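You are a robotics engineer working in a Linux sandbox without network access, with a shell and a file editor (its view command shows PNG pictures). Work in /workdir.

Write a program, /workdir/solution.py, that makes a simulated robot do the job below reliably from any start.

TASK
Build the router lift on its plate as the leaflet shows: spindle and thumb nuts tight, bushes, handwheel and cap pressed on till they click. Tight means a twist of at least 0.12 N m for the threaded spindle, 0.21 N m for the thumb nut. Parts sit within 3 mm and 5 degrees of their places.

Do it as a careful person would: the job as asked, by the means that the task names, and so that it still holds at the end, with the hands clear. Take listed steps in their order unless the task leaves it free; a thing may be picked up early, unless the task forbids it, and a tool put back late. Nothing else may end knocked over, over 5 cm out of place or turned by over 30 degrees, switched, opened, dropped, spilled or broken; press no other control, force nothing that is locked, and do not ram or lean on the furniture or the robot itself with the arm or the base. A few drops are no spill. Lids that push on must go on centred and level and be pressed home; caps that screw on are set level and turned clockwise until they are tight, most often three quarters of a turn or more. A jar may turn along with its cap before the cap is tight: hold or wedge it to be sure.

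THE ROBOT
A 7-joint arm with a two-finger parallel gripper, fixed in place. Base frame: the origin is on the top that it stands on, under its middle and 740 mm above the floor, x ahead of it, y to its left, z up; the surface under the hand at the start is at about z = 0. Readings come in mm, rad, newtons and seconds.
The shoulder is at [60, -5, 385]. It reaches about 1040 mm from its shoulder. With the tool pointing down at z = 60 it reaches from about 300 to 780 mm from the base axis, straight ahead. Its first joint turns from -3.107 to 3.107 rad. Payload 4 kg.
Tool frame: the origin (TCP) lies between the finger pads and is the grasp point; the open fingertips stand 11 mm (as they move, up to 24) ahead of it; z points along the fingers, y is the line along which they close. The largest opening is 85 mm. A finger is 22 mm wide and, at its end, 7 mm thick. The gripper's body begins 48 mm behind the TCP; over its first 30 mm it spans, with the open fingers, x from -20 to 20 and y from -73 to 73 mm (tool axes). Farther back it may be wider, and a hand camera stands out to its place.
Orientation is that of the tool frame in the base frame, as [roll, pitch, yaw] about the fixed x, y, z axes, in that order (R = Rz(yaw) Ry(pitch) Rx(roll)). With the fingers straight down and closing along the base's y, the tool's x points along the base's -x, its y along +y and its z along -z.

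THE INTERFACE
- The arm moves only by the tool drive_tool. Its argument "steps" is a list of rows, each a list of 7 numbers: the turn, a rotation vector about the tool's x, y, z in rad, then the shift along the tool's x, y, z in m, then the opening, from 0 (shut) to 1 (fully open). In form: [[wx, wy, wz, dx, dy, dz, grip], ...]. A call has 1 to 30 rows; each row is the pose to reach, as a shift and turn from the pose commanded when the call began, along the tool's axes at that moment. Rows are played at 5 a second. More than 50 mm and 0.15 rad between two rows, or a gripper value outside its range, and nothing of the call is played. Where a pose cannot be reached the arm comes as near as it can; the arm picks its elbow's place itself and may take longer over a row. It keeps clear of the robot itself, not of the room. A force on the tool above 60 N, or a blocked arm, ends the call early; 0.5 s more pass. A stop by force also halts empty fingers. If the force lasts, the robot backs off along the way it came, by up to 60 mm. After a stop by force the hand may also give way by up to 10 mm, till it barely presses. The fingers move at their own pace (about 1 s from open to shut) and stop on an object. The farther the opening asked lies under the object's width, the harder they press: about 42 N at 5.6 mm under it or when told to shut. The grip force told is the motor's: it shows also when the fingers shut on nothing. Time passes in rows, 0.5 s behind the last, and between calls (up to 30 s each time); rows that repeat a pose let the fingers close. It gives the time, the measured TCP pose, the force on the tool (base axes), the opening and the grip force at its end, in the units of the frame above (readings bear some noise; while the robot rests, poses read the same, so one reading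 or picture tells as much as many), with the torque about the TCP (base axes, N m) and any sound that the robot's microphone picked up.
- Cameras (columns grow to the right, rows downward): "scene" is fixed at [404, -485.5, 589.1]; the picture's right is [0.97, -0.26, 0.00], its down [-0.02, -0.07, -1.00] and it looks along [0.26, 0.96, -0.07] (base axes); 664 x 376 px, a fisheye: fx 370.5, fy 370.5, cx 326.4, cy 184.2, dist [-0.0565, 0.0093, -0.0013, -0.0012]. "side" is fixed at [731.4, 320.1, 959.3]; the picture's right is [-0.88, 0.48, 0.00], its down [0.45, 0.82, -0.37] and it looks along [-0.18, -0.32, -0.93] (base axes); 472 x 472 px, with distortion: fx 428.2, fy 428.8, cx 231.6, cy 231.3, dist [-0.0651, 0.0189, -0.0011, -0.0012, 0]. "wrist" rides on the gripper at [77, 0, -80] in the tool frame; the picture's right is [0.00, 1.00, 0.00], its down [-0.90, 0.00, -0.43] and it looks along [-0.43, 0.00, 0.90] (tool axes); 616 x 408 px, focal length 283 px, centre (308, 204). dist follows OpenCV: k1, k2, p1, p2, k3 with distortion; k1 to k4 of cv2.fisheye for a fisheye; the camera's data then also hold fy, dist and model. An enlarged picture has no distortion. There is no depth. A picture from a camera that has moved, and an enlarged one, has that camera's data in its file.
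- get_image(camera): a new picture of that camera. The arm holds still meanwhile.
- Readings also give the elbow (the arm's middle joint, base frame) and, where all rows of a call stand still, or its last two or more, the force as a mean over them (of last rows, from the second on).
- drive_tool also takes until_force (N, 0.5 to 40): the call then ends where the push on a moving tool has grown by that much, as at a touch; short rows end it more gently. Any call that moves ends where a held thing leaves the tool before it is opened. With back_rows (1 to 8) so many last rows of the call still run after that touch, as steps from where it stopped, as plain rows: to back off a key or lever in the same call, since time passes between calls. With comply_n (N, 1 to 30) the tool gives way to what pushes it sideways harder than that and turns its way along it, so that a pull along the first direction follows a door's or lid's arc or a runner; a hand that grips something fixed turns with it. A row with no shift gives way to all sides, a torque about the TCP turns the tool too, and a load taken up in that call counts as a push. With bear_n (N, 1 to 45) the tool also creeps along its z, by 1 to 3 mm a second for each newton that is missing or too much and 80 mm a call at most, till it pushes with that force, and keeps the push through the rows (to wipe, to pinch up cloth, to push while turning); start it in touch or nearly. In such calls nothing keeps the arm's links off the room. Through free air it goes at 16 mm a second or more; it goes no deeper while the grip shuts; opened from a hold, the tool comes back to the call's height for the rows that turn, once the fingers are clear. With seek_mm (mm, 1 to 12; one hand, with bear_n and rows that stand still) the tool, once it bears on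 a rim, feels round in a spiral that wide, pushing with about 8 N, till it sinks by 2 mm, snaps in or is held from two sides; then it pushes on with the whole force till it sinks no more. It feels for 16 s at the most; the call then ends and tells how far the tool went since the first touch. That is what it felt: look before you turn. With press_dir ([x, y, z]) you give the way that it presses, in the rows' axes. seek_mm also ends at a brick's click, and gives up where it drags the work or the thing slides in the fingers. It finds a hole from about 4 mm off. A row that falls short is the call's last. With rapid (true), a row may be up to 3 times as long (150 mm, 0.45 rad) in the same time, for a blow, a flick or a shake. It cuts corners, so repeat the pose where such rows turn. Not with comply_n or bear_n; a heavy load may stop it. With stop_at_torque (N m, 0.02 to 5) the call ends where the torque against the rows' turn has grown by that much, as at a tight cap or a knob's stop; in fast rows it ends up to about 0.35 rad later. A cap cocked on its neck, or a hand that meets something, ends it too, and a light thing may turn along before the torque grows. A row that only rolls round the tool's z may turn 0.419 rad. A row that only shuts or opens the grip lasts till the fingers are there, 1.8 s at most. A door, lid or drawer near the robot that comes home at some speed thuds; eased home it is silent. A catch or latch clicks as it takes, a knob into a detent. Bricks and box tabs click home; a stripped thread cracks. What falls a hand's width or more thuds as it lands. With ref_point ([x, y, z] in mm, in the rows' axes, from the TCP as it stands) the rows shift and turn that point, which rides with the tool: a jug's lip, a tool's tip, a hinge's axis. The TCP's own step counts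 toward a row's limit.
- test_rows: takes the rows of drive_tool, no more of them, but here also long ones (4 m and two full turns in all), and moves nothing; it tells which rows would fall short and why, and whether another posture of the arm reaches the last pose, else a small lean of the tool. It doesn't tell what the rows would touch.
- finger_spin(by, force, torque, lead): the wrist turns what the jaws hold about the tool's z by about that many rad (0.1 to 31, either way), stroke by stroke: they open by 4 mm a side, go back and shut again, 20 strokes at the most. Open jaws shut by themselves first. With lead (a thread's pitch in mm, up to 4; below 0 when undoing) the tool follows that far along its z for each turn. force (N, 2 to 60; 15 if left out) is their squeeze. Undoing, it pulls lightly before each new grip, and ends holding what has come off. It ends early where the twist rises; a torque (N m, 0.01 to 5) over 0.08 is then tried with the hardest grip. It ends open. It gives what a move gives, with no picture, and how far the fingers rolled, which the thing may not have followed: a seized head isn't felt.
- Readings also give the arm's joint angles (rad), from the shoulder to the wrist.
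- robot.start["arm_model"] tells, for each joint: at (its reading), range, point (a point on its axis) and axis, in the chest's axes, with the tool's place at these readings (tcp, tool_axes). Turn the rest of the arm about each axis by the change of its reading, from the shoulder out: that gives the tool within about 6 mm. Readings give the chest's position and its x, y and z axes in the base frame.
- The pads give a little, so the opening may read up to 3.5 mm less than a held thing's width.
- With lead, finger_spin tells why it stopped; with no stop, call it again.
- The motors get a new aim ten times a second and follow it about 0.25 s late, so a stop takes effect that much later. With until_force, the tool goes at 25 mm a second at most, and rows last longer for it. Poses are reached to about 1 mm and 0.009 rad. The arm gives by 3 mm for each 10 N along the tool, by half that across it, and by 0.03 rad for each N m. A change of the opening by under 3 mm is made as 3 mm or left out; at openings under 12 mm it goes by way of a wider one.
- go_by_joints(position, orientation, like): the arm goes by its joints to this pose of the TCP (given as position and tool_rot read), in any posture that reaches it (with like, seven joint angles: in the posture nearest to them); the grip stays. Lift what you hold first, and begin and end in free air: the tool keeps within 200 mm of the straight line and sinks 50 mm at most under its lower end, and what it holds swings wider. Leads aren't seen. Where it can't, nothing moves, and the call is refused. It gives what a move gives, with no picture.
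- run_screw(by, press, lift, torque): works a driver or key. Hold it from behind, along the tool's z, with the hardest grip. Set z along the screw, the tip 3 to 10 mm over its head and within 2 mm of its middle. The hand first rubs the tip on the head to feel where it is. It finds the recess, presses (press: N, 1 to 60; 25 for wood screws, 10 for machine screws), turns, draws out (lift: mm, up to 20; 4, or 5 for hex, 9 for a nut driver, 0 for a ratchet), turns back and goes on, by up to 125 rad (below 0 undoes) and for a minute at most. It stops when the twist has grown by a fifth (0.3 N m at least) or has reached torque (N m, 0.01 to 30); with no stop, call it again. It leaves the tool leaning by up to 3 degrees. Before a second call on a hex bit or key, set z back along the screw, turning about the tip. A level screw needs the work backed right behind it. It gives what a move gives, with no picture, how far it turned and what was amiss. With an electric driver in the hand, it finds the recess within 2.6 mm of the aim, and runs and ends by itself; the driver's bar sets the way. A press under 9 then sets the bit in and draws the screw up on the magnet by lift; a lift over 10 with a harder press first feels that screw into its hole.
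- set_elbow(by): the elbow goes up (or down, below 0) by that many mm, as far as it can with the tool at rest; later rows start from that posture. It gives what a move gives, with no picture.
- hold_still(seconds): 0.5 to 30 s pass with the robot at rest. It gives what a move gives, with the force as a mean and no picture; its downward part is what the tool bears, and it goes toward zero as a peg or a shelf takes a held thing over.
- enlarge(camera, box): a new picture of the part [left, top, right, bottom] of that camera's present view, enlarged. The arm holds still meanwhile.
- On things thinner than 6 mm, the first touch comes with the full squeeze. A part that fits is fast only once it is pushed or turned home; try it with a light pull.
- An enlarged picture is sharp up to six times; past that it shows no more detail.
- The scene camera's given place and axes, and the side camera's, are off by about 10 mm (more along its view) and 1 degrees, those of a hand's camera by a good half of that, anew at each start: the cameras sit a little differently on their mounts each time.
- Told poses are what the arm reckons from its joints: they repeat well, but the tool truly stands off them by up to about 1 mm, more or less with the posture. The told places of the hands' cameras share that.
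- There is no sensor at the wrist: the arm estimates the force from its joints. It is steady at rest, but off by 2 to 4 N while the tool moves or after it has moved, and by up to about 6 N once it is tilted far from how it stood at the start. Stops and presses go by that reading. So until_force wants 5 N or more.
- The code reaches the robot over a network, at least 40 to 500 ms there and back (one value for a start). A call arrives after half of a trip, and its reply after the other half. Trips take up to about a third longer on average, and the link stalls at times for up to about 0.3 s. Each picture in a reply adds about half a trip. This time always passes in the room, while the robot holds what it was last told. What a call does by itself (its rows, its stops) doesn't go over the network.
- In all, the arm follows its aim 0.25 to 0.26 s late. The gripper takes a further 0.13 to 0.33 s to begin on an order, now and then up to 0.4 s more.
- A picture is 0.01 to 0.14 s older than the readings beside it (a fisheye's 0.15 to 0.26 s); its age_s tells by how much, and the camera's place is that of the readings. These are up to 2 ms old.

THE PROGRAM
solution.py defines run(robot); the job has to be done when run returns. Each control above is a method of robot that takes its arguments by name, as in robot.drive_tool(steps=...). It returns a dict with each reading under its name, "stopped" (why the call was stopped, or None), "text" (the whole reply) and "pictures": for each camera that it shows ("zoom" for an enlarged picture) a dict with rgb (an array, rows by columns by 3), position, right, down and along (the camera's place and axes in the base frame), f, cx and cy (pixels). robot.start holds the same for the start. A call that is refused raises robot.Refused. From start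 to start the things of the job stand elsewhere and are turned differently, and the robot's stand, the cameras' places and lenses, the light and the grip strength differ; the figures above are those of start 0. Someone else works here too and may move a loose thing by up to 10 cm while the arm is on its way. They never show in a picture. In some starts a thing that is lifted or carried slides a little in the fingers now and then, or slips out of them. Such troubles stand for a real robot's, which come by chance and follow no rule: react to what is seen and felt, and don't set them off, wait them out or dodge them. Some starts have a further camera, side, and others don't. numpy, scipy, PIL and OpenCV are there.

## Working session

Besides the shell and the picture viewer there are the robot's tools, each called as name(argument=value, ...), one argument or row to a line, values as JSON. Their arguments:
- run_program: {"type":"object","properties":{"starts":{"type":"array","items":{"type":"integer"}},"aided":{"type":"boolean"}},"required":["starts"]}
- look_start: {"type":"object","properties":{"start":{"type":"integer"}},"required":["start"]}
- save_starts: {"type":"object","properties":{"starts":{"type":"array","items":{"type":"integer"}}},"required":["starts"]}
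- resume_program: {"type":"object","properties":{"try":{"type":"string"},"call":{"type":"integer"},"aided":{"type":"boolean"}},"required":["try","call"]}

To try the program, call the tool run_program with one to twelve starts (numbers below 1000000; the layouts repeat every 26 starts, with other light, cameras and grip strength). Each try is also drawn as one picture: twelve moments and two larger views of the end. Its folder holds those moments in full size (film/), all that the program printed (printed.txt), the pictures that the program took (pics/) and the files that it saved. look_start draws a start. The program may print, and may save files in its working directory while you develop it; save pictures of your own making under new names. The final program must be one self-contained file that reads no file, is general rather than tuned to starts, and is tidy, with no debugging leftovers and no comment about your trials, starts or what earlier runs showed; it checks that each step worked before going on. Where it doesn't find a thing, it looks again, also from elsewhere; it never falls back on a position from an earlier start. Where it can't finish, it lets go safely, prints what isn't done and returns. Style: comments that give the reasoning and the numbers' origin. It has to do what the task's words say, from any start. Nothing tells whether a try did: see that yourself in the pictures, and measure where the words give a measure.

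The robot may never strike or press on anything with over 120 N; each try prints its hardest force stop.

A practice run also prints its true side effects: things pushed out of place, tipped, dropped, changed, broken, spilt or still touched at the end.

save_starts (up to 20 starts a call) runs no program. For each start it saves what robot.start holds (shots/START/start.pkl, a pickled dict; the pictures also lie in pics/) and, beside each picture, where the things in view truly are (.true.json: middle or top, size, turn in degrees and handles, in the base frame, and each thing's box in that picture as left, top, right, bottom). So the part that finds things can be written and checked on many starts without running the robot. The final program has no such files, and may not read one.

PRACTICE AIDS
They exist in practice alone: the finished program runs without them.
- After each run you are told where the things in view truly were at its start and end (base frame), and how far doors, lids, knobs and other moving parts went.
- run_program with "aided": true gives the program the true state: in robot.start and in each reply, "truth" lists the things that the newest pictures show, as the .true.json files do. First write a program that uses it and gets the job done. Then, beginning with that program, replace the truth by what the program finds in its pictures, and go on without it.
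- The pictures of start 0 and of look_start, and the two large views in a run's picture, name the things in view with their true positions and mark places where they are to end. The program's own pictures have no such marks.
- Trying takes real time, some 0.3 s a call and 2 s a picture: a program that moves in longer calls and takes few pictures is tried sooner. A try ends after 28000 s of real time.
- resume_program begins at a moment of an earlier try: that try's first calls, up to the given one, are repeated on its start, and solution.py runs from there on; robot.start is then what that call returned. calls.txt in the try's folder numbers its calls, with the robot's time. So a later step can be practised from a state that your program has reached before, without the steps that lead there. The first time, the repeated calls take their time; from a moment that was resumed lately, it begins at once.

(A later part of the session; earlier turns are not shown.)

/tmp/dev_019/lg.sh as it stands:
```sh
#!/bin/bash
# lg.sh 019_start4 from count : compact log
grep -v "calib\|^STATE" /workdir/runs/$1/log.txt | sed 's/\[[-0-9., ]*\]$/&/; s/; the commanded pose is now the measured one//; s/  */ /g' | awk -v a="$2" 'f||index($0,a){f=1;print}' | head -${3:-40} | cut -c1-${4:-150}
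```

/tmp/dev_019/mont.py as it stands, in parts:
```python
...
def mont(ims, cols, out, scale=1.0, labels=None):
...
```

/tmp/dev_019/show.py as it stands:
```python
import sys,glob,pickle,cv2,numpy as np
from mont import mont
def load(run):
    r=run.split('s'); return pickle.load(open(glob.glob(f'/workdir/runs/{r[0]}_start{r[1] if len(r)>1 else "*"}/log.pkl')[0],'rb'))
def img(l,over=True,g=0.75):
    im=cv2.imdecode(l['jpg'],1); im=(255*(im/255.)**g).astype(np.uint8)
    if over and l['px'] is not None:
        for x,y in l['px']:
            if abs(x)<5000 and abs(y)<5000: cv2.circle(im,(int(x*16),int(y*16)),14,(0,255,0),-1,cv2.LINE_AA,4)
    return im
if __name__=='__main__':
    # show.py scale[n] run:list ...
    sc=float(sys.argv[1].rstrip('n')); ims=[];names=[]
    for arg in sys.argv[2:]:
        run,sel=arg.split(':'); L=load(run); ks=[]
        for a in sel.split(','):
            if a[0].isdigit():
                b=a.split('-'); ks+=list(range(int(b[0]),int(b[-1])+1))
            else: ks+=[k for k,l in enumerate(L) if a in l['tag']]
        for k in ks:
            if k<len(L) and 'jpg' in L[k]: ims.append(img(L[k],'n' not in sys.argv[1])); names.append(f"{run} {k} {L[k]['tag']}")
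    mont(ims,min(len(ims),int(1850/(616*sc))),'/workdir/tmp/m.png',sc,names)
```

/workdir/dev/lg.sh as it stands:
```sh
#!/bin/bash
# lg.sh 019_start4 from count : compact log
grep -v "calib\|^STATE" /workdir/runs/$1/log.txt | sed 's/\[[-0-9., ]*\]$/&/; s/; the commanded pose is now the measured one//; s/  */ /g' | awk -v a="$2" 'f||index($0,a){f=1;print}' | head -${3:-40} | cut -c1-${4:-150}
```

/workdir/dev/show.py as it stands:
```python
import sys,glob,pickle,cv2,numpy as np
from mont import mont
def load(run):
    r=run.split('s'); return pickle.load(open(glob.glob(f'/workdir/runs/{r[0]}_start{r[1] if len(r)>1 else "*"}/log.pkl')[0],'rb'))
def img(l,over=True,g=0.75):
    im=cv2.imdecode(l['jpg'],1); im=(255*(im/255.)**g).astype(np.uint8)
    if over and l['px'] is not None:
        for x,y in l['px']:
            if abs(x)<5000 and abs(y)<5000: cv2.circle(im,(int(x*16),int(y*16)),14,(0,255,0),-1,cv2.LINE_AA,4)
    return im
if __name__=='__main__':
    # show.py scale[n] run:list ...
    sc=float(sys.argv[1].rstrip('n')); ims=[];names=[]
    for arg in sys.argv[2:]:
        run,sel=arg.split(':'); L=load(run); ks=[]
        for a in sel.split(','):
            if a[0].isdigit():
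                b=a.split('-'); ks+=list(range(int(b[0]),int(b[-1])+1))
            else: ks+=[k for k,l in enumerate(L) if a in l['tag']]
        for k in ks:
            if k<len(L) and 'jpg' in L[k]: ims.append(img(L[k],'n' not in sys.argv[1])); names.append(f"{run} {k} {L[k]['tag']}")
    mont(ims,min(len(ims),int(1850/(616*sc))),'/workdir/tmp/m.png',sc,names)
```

View /workdir/tmp/m.png

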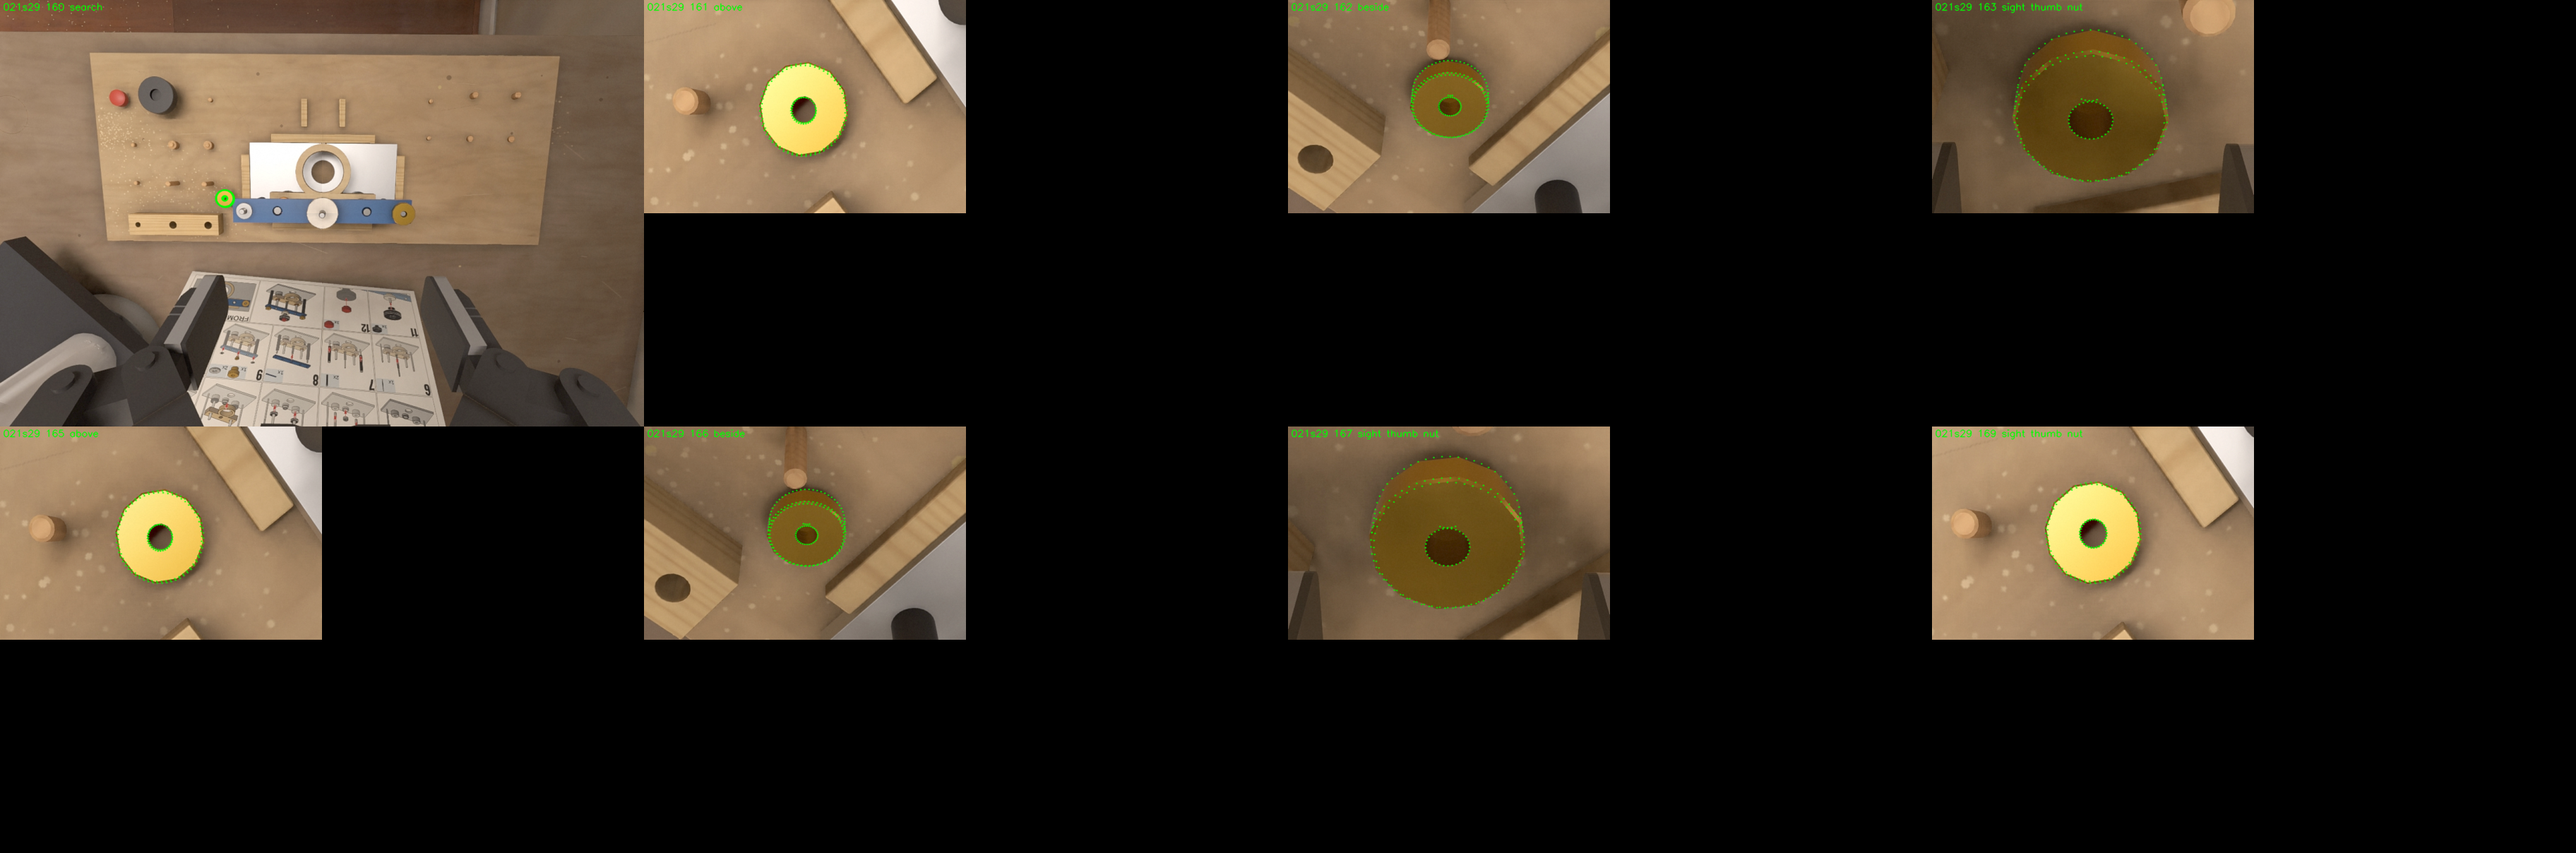

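```bash
cd /workdir/dev; cat mont.py; grep -n "STATE" ../runs/021_start29/log.txt | cut -c1-400; sed -n '/STEP 17/,$p' ../runs/021_start29/log.txt | grep "<" | head -20 | cut -c1-200; sed -n 505,515p ../runs/021_start29/calls.txt; ls ../runs/021_start29/film ../runs/021_start29/pics | head -30
```

```text
import cv2, numpy as np, pickle, sys
def mont(ims, cols, out, scale=1.0, labels=None):
    ims=[cv2.resize(i,None,fx=scale,fy=scale,interpolation=cv2.INTER_AREA if scale<1 else cv2.INTER_CUBIC) if scale!=1 else i.copy() for i in ims]
    h=max(i.shape[0] for i in ims); w=max(i.shape[1] for i in ims)
    rows=(len(ims)+cols-1)//cols
    M=np.zeros((rows*h,cols*w,3),np.uint8)
    for k,i in enumerate(ims):
        i=np.ascontiguousarray(i[...,::-1])
        if labels: cv2.putText(i,str(labels[k]),(4,14),cv2.FONT_HERSHEY_SIMPLEX,0.45,(0,255,0),1,cv2.LINE_AA)
        M[k//cols*h:k//cols*h+i.shape[0],k%cols*w:k%cols*w+i.shape[1]]=i
    cv2.imwrite(out,M)
11:STATE ([[-0.707035, -0.707179, 0.0, 506.795481], [0.707179, -0.707035, 0.0, -88.500246], [0.0, 0.0, 1.0, 18.137926], [0.0, 0.0, 0.0, 1.0]], [[0.005648, -0.902688, -0.430259, 86.692671], [0.99998, 0.00625, 1.5e-05, -1.792021], [0.002676, -0.430251, 0.902705, -88.938138], [0.0, 0.0, 0.0, 1.0]]) call 22
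   <491 drive_tool> heard: thud [-0.658, 0.567, -1.077, 2.138, 0.693, 0.841, 0.37]
   <491 drive_tool> stopped in row 13: the held thing left the tool; the commanded pose is now the measured one [-0.658, 0.567, -1.077, 2.138, 0.693, 0.841, 0.37]
   <711 drive_tool> heard: snap [-0.663, 0.679, -0.735, 1.73, 0.546, 0.948, 0.494]
   <740 drive_tool> heard: snap [-0.628, 0.66, -0.674, 1.73, 0.499, 0.93, 0.534]
505 1290.0 s drive_tool
506 1290.3 s enlarge
507 1295.6 s drive_tool
508 1302.4 s drive_tool
509 1303.4 s drive_tool
510 1303.7 s enlarge
511 1305.0 s drive_tool
512 1306.3 s drive_tool
513 1307.5 s drive_tool
514 1309.4 s drive_tool
515 1314.4 s drive_tool
../runs/021_start29/film:
00_0s.png
01_59s.png
02_97s.png
03_162s.png
04_255s.png
05_365s.png
06_638s.png
07_838s.png
08_1032s.png
09_1296s.png
10_1521s.png
11_1838s.png

../runs/021_start29/pics:
000_scene.json
000_scene.png
000_side.json
000_side.png
000_wrist.json
000_wrist.png
001_wrist.json
001_wrist.png
005_wrist.json
005_wrist.png
007_zoom.json
007_zoom.png
010_zoom.json
010_zoom.png
012_zoom.json
```

```bash
cd /workdir/dev; python3 - <<'EOF'
s=open('mont.py').read()
s=s.replace("    ims=[cv2.resize(i,None","    ims=[cv2.resize(i,(616,408),interpolation=cv2.INTER_AREA) if i.shape[1]>1000 else i for i in ims]\n    ims=[cv2.resize(i,None",1)
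open('mont.py','w').write(s)
EOF
./lg.sh 021_start26 "STEP 0" 40 170; python3 show.py 0.74 021s26:12-23
```

```text
STEP 0 thrust bearing call 22 t 33.1 real 0 carry
[10] c30 sight thrust bearing 0.797 [ 0.123 -0.07 0.085]
[11] c32 sight thrust bearing 0.94 [-0.026 0.043 0.262]
[12] c35 gripped 25.7 37.9 -0.0 6.45 -2.52
 <37 drive_tool> heard: thud [-0.049, 0.475, 0.195, 1.976, -0.14, 0.698, 1.119]
TROUBLE forced carry drop at [ -1. 30. 189.]
[13] c42 sight thrust bearing 0.143 [-0.763 -0.461 -0.003]
[14] c47 search 1 [16.466 15.445 9.422]
[15] c51 above [0.644 0.624 0.49 0.392 0.714 0.709 0.218 0.231]
[16] c51 beside 0.714 [-112.658 154.075 -0.621] 1.589
 <55 drive_tool> the wrist leant on something, up to 66 N [-0.674, 0.96, 0.735, 2.393, -1.833, 1.539, 3.056]
 <55 drive_tool> hardest press of base, trunk or arm so far: 65 N [-0.674, 0.96, 0.735, 2.393, -1.833, 1.539, 3.056]
 <55 drive_tool> stops so far: 1 [-0.674, 0.96, 0.735, 2.393, -1.833, 1.539, 3.056]
 <55 drive_tool> stopped in row 9: the arm was blocked (hand on something outside) [-0.674, 0.96, 0.735, 2.393, -1.833, 1.539, 3.056]
TROUBLE the arm stopped: stopped in row 9: the arm was blocked (hand on something outside)
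 <56 drive_tool> the wrist leant on something, up to 10 N [-0.674, 0.96, 0.735, 2.391, -1.833, 1.539, 3.056]
 <56 drive_tool> hardest press of base, trunk or arm so far: 65 N [-0.674, 0.96, 0.735, 2.391, -1.833, 1.539, 3.056]
 <56 drive_tool> stops so far: 1 [-0.674, 0.96, 0.735, 2.391, -1.833, 1.539, 3.056]
 <57 drive_tool> the wrist leant on something, up to 10 N [-0.332, 0.145, 0.986, 2.157, -1.246, 1.169, 2.136]
 <57 drive_tool> hardest press of base, trunk or arm so far: 65 N [-0.332, 0.145, 0.986, 2.157, -1.246, 1.169, 2.136]
 <57 drive_tool> stops so far: 1 [-0.332, 0.145, 0.986, 2.157, -1.246, 1.169, 2.136]
 <58 go_by_joints> hardest press of base, trunk or arm so far: 65 N [-1.04, 0.237, -0.894, 1.653, -0.07, 1.162, 0.986]
 <58 go_by_joints> stops so far: 1 [-1.04, 0.237, -0.894, 1.653, -0.07, 1.162, 0.986]
 <59 drive_tool> hardest press of base, trunk or arm so far: 65 N [-1.028, 0.237, -0.888, 1.646, -0.061, 1.171, 0.967]
 <59 drive_tool> stops so far: 1 [-1.028, 0.237, -0.888, 1.646, -0.061, 1.171, 0.967]
[17] c63 search 2 []
 <64 drive_tool> hardest press of base, trunk or arm so far: 65 N [-1.028, 0.237, -0.888, 1.646, -0.061, 1.171, 0.967]
 <64 drive_tool> stops so far: 1 [-1.028, 0.237, -0.888, 1.646, -0.061, 1.171, 0.967]
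 <65 go_by_joints> hardest press of base, trunk or arm so far: 65 N [-1.037, 0.236, -0.892, 1.651, -0.068, 1.166, 0.983]
 <65 go_by_joints> stops so far: 1 [-1.037, 0.236, -0.892, 1.651, -0.068, 1.166, 0.983]
 <66 drive_tool> hardest press of base, trunk or arm so far: 65 N [-0.384, 0.684, -0.347, 1.677, 0.447, 0.546, -0.375]
 <66 drive_tool> stops so far: 1 [-0.384, 0.684, -0.347, 1.677, 0.447, 0.546, -0.375]
[18] c67 sight thrust bearing 0.131 [-0.723 -0.347 -0.001]
 <68 drive_tool> hardest press of base, trunk or arm so far: 65 N [-1.038, 0.241, -0.897, 1.649, -0.063, 1.168, 0.976]
 <68 drive_tool> stops so far: 1 [-1.038, 0.241, -0.897, 1.649, -0.063, 1.168, 0.976]
[19] c72 search 7 [94.307 87.431 86.555]
 <73 drive_tool> hardest press of base, trunk or arm so far: 65 N [-1.038, 0.241, -0.897, 1.649, -0.063, 1.168, 0.974]
 <73 drive_tool> stops so far: 1 [-1.038, 0.241, -0.897, 1.649, -0.063, 1.168, 0.974]
 <74 go_by_joints> hardest press of base, trunk or arm so far: 65 N [-1.038, 0.241, -0.897, 1.649, -0.063, 1.168, 0.974]
 <74 go_by_joints> stops so far: 1 [-1.038, 0.241, -0.897, 1.649, -0.063, 1.168, 0.974]
```

View /workdir/tmp/m.png

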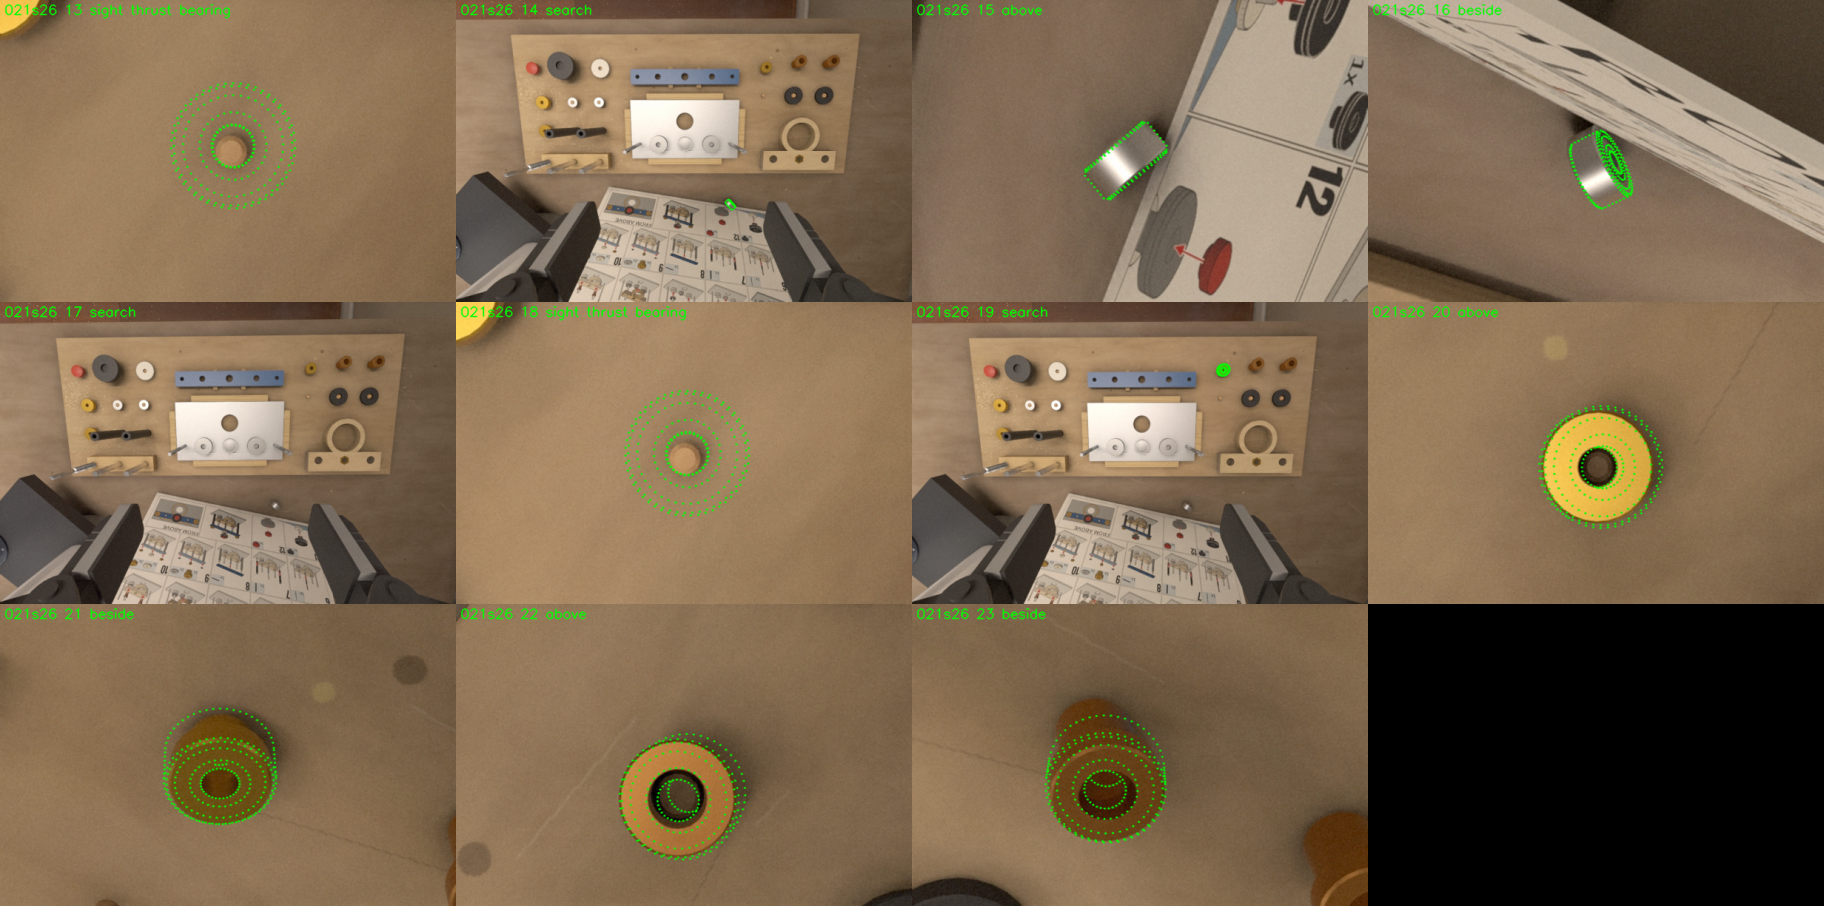

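```bash
cd /workdir/dev; sed -i 's/grep -v "calib\\|^STATE"/grep -v "calib\\|^STATE\\|so far"/' lg.sh; ./lg.sh 021_start30 "STEP 15" 14 150; ./lg.sh 021_start31 "STEP 12" 22 150;  ./lg.sh 021_start31 "STEP 16" 14 150; ./lg.sh 021_start32 "STEP 9" 40 150; ./lg.sh 021_start34 "STEP 8" 40 150; ./lg.sh 021_start36 "STEP 2" 30 150
```

```text
STEP 15 scale ring call 579 t 1255.3 real 1358 carry
[178] c586 sight scale ring 0.891 [1.472 1.482 0.329]
[179] c588 sight scale ring 0.86 [-0.027 0.022 0.423]
[180] c591 gripped 39.6 37.2 -0.0 7.0 -2.229
TROUBLE forced carry drop at [ 48. -20. 210.]
[181] c599 sight scale ring 0.2 [ 1.052 0.923 -0.004]
[182] c604 search 3 [103.757 98.478 94.532]
[183] c608 above [1.436 1.427 1.438 1.432 1.427 1.463 1.461 1.439 1.174]
[184] c608 beside 1.463 [ 65.524 -60.78 14.713] 0.012
TROUBLE something is in the hand's way
[185] c619 search 2 [107.547 104.314 95.831]
[186] c623 above [1.484 1.492 1.472 1.511 1.487 1.48 1.454 1.485 1.493]
[187] c623 beside 1.511 [ 65.77 -61.094 15.676] 0.007
TROUBLE something is in the hand's way
STEP 12 brass collar call 455 t 1112.8 real 1186 carry
[143] c464 sight brass collar 0.821 [ 0.151 -0.18 0.08 ]
[144] c466 sight brass collar 0.963 [-0.003 0.048 0.596]
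[145] c469 gripped 23.9 36.8 0.1 6.488 -2.435
 <472 drive_tool> heard: thud [-0.524, 0.679, -0.576, 1.585, 0.365, 0.916, 0.492]
TROUBLE forced carry drop at [-28. -11. 220.]
[146] c477 sight brass collar 0.256 [-0.289 0.392 -0.008]
[147] c482 search 5 [27.45 27.288 24.54 ]
[148] c488 above [0.435 0.554 0.514 0.495 0.493 0.319 0.299 0.458 0.372]
[149] c488 beside 0.554 [-40.851 -47.293 51.662] 1.596
[150] c492 sight brass collar 0.244 [-0.931 -0.773 0.002]
[151] c497 search 7 [45.829 45.03 44.934]
[152] c503 above [0.315 0.419 0.385 0.409 0.472 0.459 0.363 0.505 0.422]
[153] c503 beside 0.505 [-11.086 -61.262 170.684] 2.671
[154] c509 above [0.481 0.367 0.498 0.34 0.379 0.485 0.378 0.538 0.362]
[155] c509 beside 0.538 [ 9.027 -62.546 143.164] 0.469
[156] c515 above [0.482 0.302 0.336 0.44 0.462 0.475 0.402 0.368 0.348]
[157] c515 beside 0.482 [ -4.739 -52.165 169.124] 0.216
[158] c522 search 7 [47.709 45.329 44.879]
[159] c526 above [0.382 0.351 0.309 0.617 0.33 0.353 0.257 0.258 0.383]
[160] c526 beside 0.617 [ 36.34 -32.964 52.259] 1.592
[161] c532 above [0.282 0.252 0.531 0.408 0.289 0.316 0.306 0.374 0.404]
STEP 16 thumb nut call 748 t 1821.3 real 1794 carry
[228] c759 sight thumb nut 0.882 [ 0.706 -0.139 -0.026]
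[229] c761 sight thumb nut 0.84 [0.085 0.019 0.289]
[230] c764 gripped 29.6 36.4 -0.0 10.0 -1.699
TROUBLE forced carry drop at [-38. 1. 208.]
[231] c772 sight thumb nut 0.23 [-0.33 0.617 0.002]
[232] c777 search 6 [91.355 86.288 83.267]
[233] c781 above [1.133 1.142 1.098 1.137 1.147 0.911 1.138 0.911 1.067]
[234] c781 beside 1.147 [ 1.926 -46.665 7.303] 0.021
TROUBLE something is in the hand's way
[235] c790 search 2 [89.943 86.016 80.078]
[236] c794 above [1.209 1.215 1.222 1.233 1.222 1.239 0.969 0.956 1.102]
[237] c794 beside 1.239 [ 2.003 -46.435 6.835] 0.014
TROUBLE something is in the hand's way
STEP 9 pillar tube call 285 t 637.8 real 801 carry
[92] c292 sight pillar tube 1.0 [ 0.089 -0.017 0.034]
[93] c294 sight pillar tube 0.926 [ 0.041 -0.013 0.11 ]
[94] c297 gripped 16.8 36.7 -0.0 22.0 -1.902
 <300 drive_tool> heard: thud [-0.23, 0.613, -0.265, 1.346, 0.155, 1.206, -0.01]
TROUBLE forced carry drop at [-70. 8. 290.]
[95] c305 sight pillar tube 0.333 [ 0.1 -0.021 -0.011]
[96] c310 search 6 [72.262 64.005 61.662]
[97] c314 above [1.742 0.931 0.972 0.37 0.474 1.759 0.844 0.494 0.616]
[98] c314 beside 1.759 [ 9.269 100.821 -9.637] 1.569
 <316 drive_tool> out of reach, approached as far as the arm can: row 25 (row 25: joint 4, 6, 7 at its end (1 is at the shoulder); short by 6.0 mm and
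TROUBLE the arm stopped: out of reach
[99] c324 search 4 [73.74 67.326 65.722]
[100] c330 above [1.778 0.999 0.976 0.507 0.478 1.785 0.73 0.387 0.668]
[101] c330 beside 1.785 [ 9.416 100.594 -10.383] 1.568
 <331 drive_tool> the upper arm leant on something, up to 76 N [-1.281, 0.689, -1.072, 1.632, 0.103, 1.049, 1.367]
 <331 drive_tool> stopped in row 28: the arm was blocked (upper arm on something outside) [-1.281, 0.689, -1.072, 1.632, 0.103, 1.049, 1.367]
TROUBLE the arm stopped: stopped in row 28: the arm was blocked (upper arm on something outside)
[102] c336 sight pillar tube 0.318 [-0.106 0.011 -0.008]
[103] c341 search 2 [75.721 63.125 62.391]
[104] c347 above [1.743 0.975 0.944 0.374 0.507 1.757 0.828 0.37 0.599]
[105] c347 beside 1.757 [ 9.174 100.807 -10.016] 1.57
[106] c351 sight pillar tube 0.903 [ 0.178 -0.808 0.258]
TROUBLE the fingers met something
[107] c357 sight pillar tube 0.348 [ 0.14 0.039 -0.013]
[108] c362 search 2 [71.671 62.95 57.004]
[109] c368 above [1.729 0.783 0.973 0.5 0.273 0.733 0.345 0.493 0.648]
[110] c368 beside 1.729 [ 9.222 100.775 -9.611] 1.573
[111] c372 sight pillar tube 0.944 [ 0.075 0.66 -0.223]
TROUBLE the fingers met something
[112] c381 search 3 [3.803 2.456 2.144]
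[113] c385 sight pillar tube 0.288 [-0.117 -0.151 -0.012]
[114] c390 search 7 [75.748 75.041 72.129]
[115] c396 above [0.673 0.694 0.376 0.553 0.562 0.33 0.345 0.325 0.27 ]
[116] c396 beside 0.694 [ -6.057 -112.777 72.539] 1.571
[117] c402 above [0.501 0.178 0.386 0.431 0.44 0.409 0.662 0.2 0.376]
[118] c402 beside 0.662 [ 11.058 -115.708 148.924] 1.452
[119] c408 above [0.425 0.417 0.382 0.714 0.84 0.545 0.142 0.235 0.314]
[120] c408 beside 0.84 [ 2.054 -116.399 143.323] 1.514
[121] c415 search 7 [71.327 71.003 66.927]
STEP 8 threaded spindle call 304 t 579.8 real 561 carry
[99] c314 sight threaded spindle 0.969 [-0.48 2.102 -0.005]
[100] c316 sight threaded spindle 0.789 [0.443 0.664 0.017]
[101] c319 gripped 11.3 50.5 -0.0 67.0 -1.798
 <322 drive_tool> heard: thud [-0.508, 0.681, -0.574, 1.677, 0.442, 0.922, 0.536]
TROUBLE forced carry drop at [ 0. 19. 197.]
[102] c327 sight threaded spindle 0.24 [-0.06 1.193 -0.005]
[103] c332 search 4 [56.459 49.005 41.897]
[104] c336 above [0.793 0.522 0.622 0.882 0.696 0.723 0.562 0.722 0.56 ]
[105] c336 beside 0.882 [-56.479 133.674 -18.509] 1.592
[106] c340 above [0.623 0.464 0.418 0.764 0.702 0.809 0.438 0.448 0.433]
[107] c340 beside 0.809 [-55.995 133.743 -16.878] 1.61
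[108] c344 above [0.199 0.539 0.48 0.478 0.212 0.342 0.293]
[109] c344 beside 0.539 [259.366 29.826 28.207] 1.55
[110] c348 sight threaded spindle 0.599 [-0.18 -0.522 -0.62 ]
TROUBLE the fingers met something
[111] c357 search 3 [15.68 13.496 12.665]
[112] c361 above [0.233 0.466 0.527 0.413 0.3 0.49 0.184]
[113] c361 beside 0.527 [259.421 29.788 27.864] 1.56
[114] c363 sight threaded spindle 0.177 [ 0.254 0.945 -0.003]
[115] c368 search 7 [83.953 80.985 79.327]
[116] c372 above [0.326 0.349 0.436 0.349 0.401 0.272 0.281 0.408 0.397]
[117] c372 beside 0.436 [293.173 71.333 -19.976] 1.655
[118] c376 above [0.228 0.308 0.218 0.423 0.44 0.26 0.252 0.406 0.292]
[119] c376 beside 0.44 [ -14.279 -112.242 132.851] 1.693
[120] c380 above [0.419 0.295 0.422 0.424 0.246 0.31 0.368 0.23 0.275]
[121] c380 beside 0.422 [ 5.049 -102.785 96.195] 1.747
[122] c385 search 7 [82.504 80.521 77.778]
[123] c389 above [0.157 0.373 0.345 0.338 0.277 0.298 0.307 0.296 0.235]
[124] c389 beside 0.373 [ -42.329 -104.402 87.47 ] 1.273
Traceback (most recent call last):
 File "solution.py", line 1565, in run
 try: b.install(k)
 ~~~~~~~~~^^^
 File "solution.py", line 1420, in install
 pose = next((pose for pose in self.sightings(count) if pose is not None), None)
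 File "solution.py", line 1420, in <genexpr>
 pose = next((pose for pose in self.sightings(count) if pose is not None), None)
 ~~~~~~~~~~~~~~^^^^^^^
 File "solution.py", line 1016, in sightings
STEP 2 guide rod call 69 t 109.2 real 85 carry
[26] c76 sight guide rod 0.953 [-0.195 0.335 -0.001]
[27] c78 sight guide rod 0.883 [-0.115 0.16 0.472]
[28] c81 gripped 12.0 37.5 -0.0 22.0 -2.005
 <83 drive_tool> heard: thud [-0.504, 0.353, -0.782, 1.923, 0.293, 0.99, 0.55]
TROUBLE forced carry drop at [151. 25. 280.]
[29] c90 sight guide rod 0.344 [ 1.035 0.769 -0.009]
[30] c95 search 3 [46.85 46.211 42.84 ]
[31] c99 above [1.42 1.175 0.76 1.426 0.711 1.43 0.699 0.429 0.507]
[32] c99 beside 1.43 [101.787 56.239 7.066] 1.571
 <101 drive_tool> the forearm leant on something, up to 8 N [-0.946, 1.398, -0.71, 1.302, 0.108, 1.33, 2.316]
[33] c102 sight guide rod 0.38 [-0.087 0.074 0.214]
 <103 drive_tool> the forearm leant on something, up to 7 N [-0.939, 1.426, -0.7, 1.286, 0.119, 1.318, 2.327]
TROUBLE the fingers met something
[34] c111 search 3 [33.785 28.859 25.083]
[35] c115 above [0.326 0.313 0.594 0.923 0.49 0.975 0.279 0.982 0.248]
[36] c115 beside 0.982 [237.223 51.128 40.706] 1.572
[37] c119 above [0.568 0.268 0.24 0.562 0.821 0.825 0.803]
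[38] c119 beside 0.825 [267.584 69.482 -1.39 ] 1.567
[39] c122 sight guide rod 0.583 [-0.245 -0.572 2.835]
TROUBLE the fingers met something
[40] c129 sight guide rod 0.328 [ 0.888 0.767 -0.005]
[41] c134 search 3 [43.256 43.071 42.397]
[42] c138 above [0.686 0.859 0.518 1.033 0.813 0.898 0.97 0.618 0.396]
[43] c138 beside 1.033 [-64.683 128.778 -35.308] 1.594
[44] c142 above [0.167 0.409 0.318 1.132 0.75 1.121 1.122 0.407 0.169]
[45] c142 beside 1.132 [ 37.674 129.654 -15.57 ] 1.572
 <144 drive_tool> out of reach, approached as far as the arm can: row 7 (row 7: joint 6 at its end (1 is at the shoulder); short by 4.0 mm and 0.122 r
TROUBLE the arm stopped: out of reach
[46] c147 sight guide rod 0.359 [ 1.03 0.369 -0.007]
```

```bash
cd /workdir/dev; python3 show.py 0.74 021s30:182,184 021s31:147,148,149,232 021s32:96,106 021s34:103,110 021s36:30,33; grep -A22 Traceback ../runs/021_start34/log.txt | tail -8
```

```text
    guesses += [pose for _, pose in candidates(above, part, above.project(centre), lowest(part, guess), 20)[:6]]
                                    ~~~~~~~~~~^^^^^^^^^^^^^^^^^^^^^^^^^^^^^^^^^^^^^^^^^^^^^^^^^^^^^^^^^^^^^
  File "solution.py", line 865, in candidates
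    found += scan(view, part, centred, view.on_plane(pixel, plane), span, 1.5 if is_long(part) else 1.0, 2)
             ~~~~^^^^^^^^^^^^^^^^^^^^^^^^^^^^^^^^^^^^^^^^^^^^^^^^^^^^^^^^^^^^^^^^^^^^^^^^^^^^^^^^^^^^^^^^^^
  File "solution.py", line 436, in scan
    margin, half = max(int(abs(cells).max()) for cells, _ in stencils), int(span / grid)
                   ~~~^^^^^^^^^^^^^^^^^^^^^^^^^^^^^^^^^^^^^^^^^^^^^^^^
```

View /workdir/tmp/m.png

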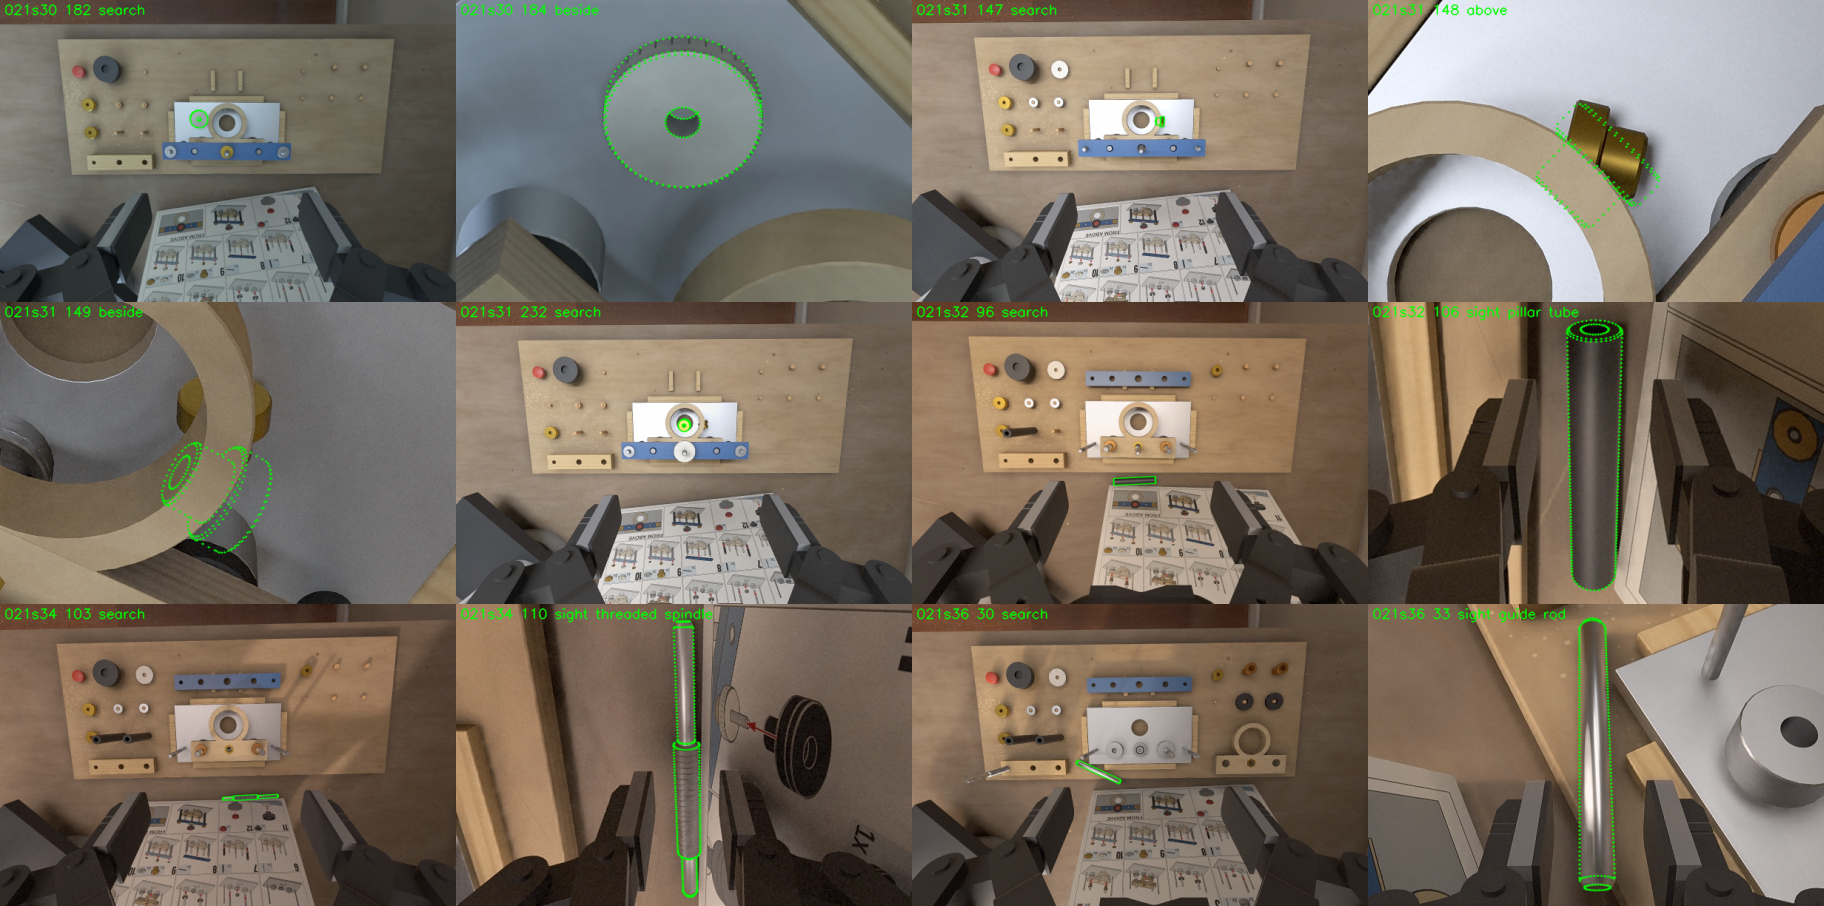

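```bash
cd /workdir/dev; grep -h "leant" ../runs/0{16,17,18,19,20,21}_start*/log.txt | sed 's/<[0-9]* //' | cut -c1-140 | awk '{k=$2" "$3" "$4; if(c[k]++<8) print}'; grep -c leant ../runs/0{16,17,18,19,20,21}_start*/log.txt | grep -v ":0"; ./lg.sh 021_start35 "STEP 17" 16 170; ls ../runs/021_start32/film; python3 - <<'EOF'
import cv2,numpy as np,glob
from mont import mont
ims=[cv2.imread(f)[...,::-1] for f in (glob.glob('/workdir/runs/021_start32/film/07*')+glob.glob('/workdir/runs/021_start32/film/08*')+['/workdir/runs/021_start32/pics/000_scene.png','/workdir/runs/021_start35/pics/000_scene.png'])]
print([i.shape for i in ims]); mont(ims,2,'/workdir/tmp/m.png',1.0)
EOF
```

```text
   drive_tool> the upper arm leant on something, up to 62 N [1.799, -0.735, 2.028, 1.504, 0.846, 1.063, -0.6]
   drive_tool> the upper arm leant on something, up to 7 N [1.803, -0.738, 2.03, 1.501, 0.848, 1.065, -0.599]
   drive_tool> the upper arm leant on something, up to 10 N [2.009, -0.459, 1.681, 2.047, 0.724, 0.853, -0.695]
   drive_tool> the upper arm leant on something, up to 64 N [0.553, -0.611, 0.518, 2.471, 0.527, 1.1, -0.967]
   drive_tool> the upper arm leant on something, up to 73 N [1.595, -0.707, 1.457, 2.012, 0.935, 1.124, -0.798]
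   drive_tool> the upper arm leant on something, up to 73 N [1.634, -0.7, 1.63, 1.883, 0.974, 1.093, -0.834]
   drive_tool> the upper arm leant on something, up to 25 N [0.545, -0.649, 0.208, 2.459, 0.274, 1.07, -0.456]
   drive_tool> the upper arm leant on something, up to 12 N [0.545, -0.649, 0.211, 2.459, 0.274, 1.072, -0.456]
   drive_tool> the wrist leant on something, up to 66 N [-0.674, 0.96, 0.735, 2.393, -1.833, 1.539, 3.056]
   drive_tool> the wrist leant on something, up to 10 N [-0.674, 0.96, 0.735, 2.391, -1.833, 1.539, 3.056]
   drive_tool> the wrist leant on something, up to 10 N [-0.332, 0.145, 0.986, 2.157, -1.246, 1.169, 2.136]
   drive_tool> the wrist leant on something, up to 39 N [0.363, 1.353, 0.705, 1.587, 0.255, -0.684, -0.939]
   drive_tool> the wrist leant on something, up to 36 N [0.361, 1.356, 0.703, 1.587, 0.26, -0.693, -0.935]
   drive_tool> the wrist leant on something, up to 31 N [0.361, 1.353, 0.703, 1.587, 0.262, -0.688, -0.937]
   drive_tool> the wrist leant on something, up to 31 N [-0.265, 0.557, -0.314, 1.48, 0.932, 0.258, -0.862]
   drive_tool> the forearm leant on something, up to 8 N [-0.946, 1.398, -0.71, 1.302, 0.108, 1.33, 2.316]
   drive_tool> the forearm leant on something, up to 7 N [-0.939, 1.426, -0.7, 1.286, 0.119, 1.318, 2.327]
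../runs/019_start4/log.txt:6
../runs/019_start9/log.txt:3
../runs/021_start26/log.txt:3
../runs/021_start30/log.txt:4
../runs/021_start32/log.txt:1
../runs/021_start35/log.txt:1
../runs/021_start36/log.txt:2
STEP 17 thumb nut call 559 t 1374.3 real 1824 carry
[181] c566 sight thumb nut 0.893 [ 0.018 0.599 -0.025]
[182] c568 sight thumb nut 0.832 [ 0.104 -0.034 -0.096]
[183] c571 gripped 30.1 40.9 -0.0 10.0 -1.575
 <574 drive_tool> heard: thud [-0.375, 0.62, -0.792, 1.866, 0.545, 0.89, 0.887]
TROUBLE forced carry drop at [ 89. 16. 207.]
[184] c581 sight thumb nut 0.242 [-0.073 -0.515 -0.007]
[185] c586 search 5 [39.232 38.165 36.071]
[186] c590 above [0.608 0.486 1.307 1.305 0.482 0.496 0.521 1.293 0.395]
[187] c590 beside 1.305 [112.007 43.367 12.715] 0.81
 <591 drive_tool> the upper arm leant on something, up to 29 N [-1.173, 0.77, -1.147, 2.405, -0.145, 0.038, 1.363]
 <591 drive_tool> stopped in row 15: the arm was blocked (upper arm on something outside) [-1.173, 0.77, -1.147, 2.405, -0.145, 0.038, 1.363]
TROUBLE the arm stopped: stopped in row 15: the arm was blocked (upper arm on something outside)
[188] c599 search 6 [42.123 38.74 36.611]
[189] c605 above [0.65 0.471 1.374 1.365 0.459 0.586 0.457 1.374 0.463]
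[190] c605 beside 1.374 [111.599 43.408 12.093] 0.807
00_0s.png
01_46s.png
02_73s.png
03_111s.png
04_162s.png
05_205s.png
06_301s.png
07_381s.png
08_580s.png
09_825s.png
10_932s.png
11_1087s.png
[(400, 640, 3), (400, 640, 3), (376, 664, 3), (376, 664, 3)]grep: ../runs/016_start*/log.txt: No such file or directory
grep: ../runs/016_start*/log.txt: No such file or directory
```

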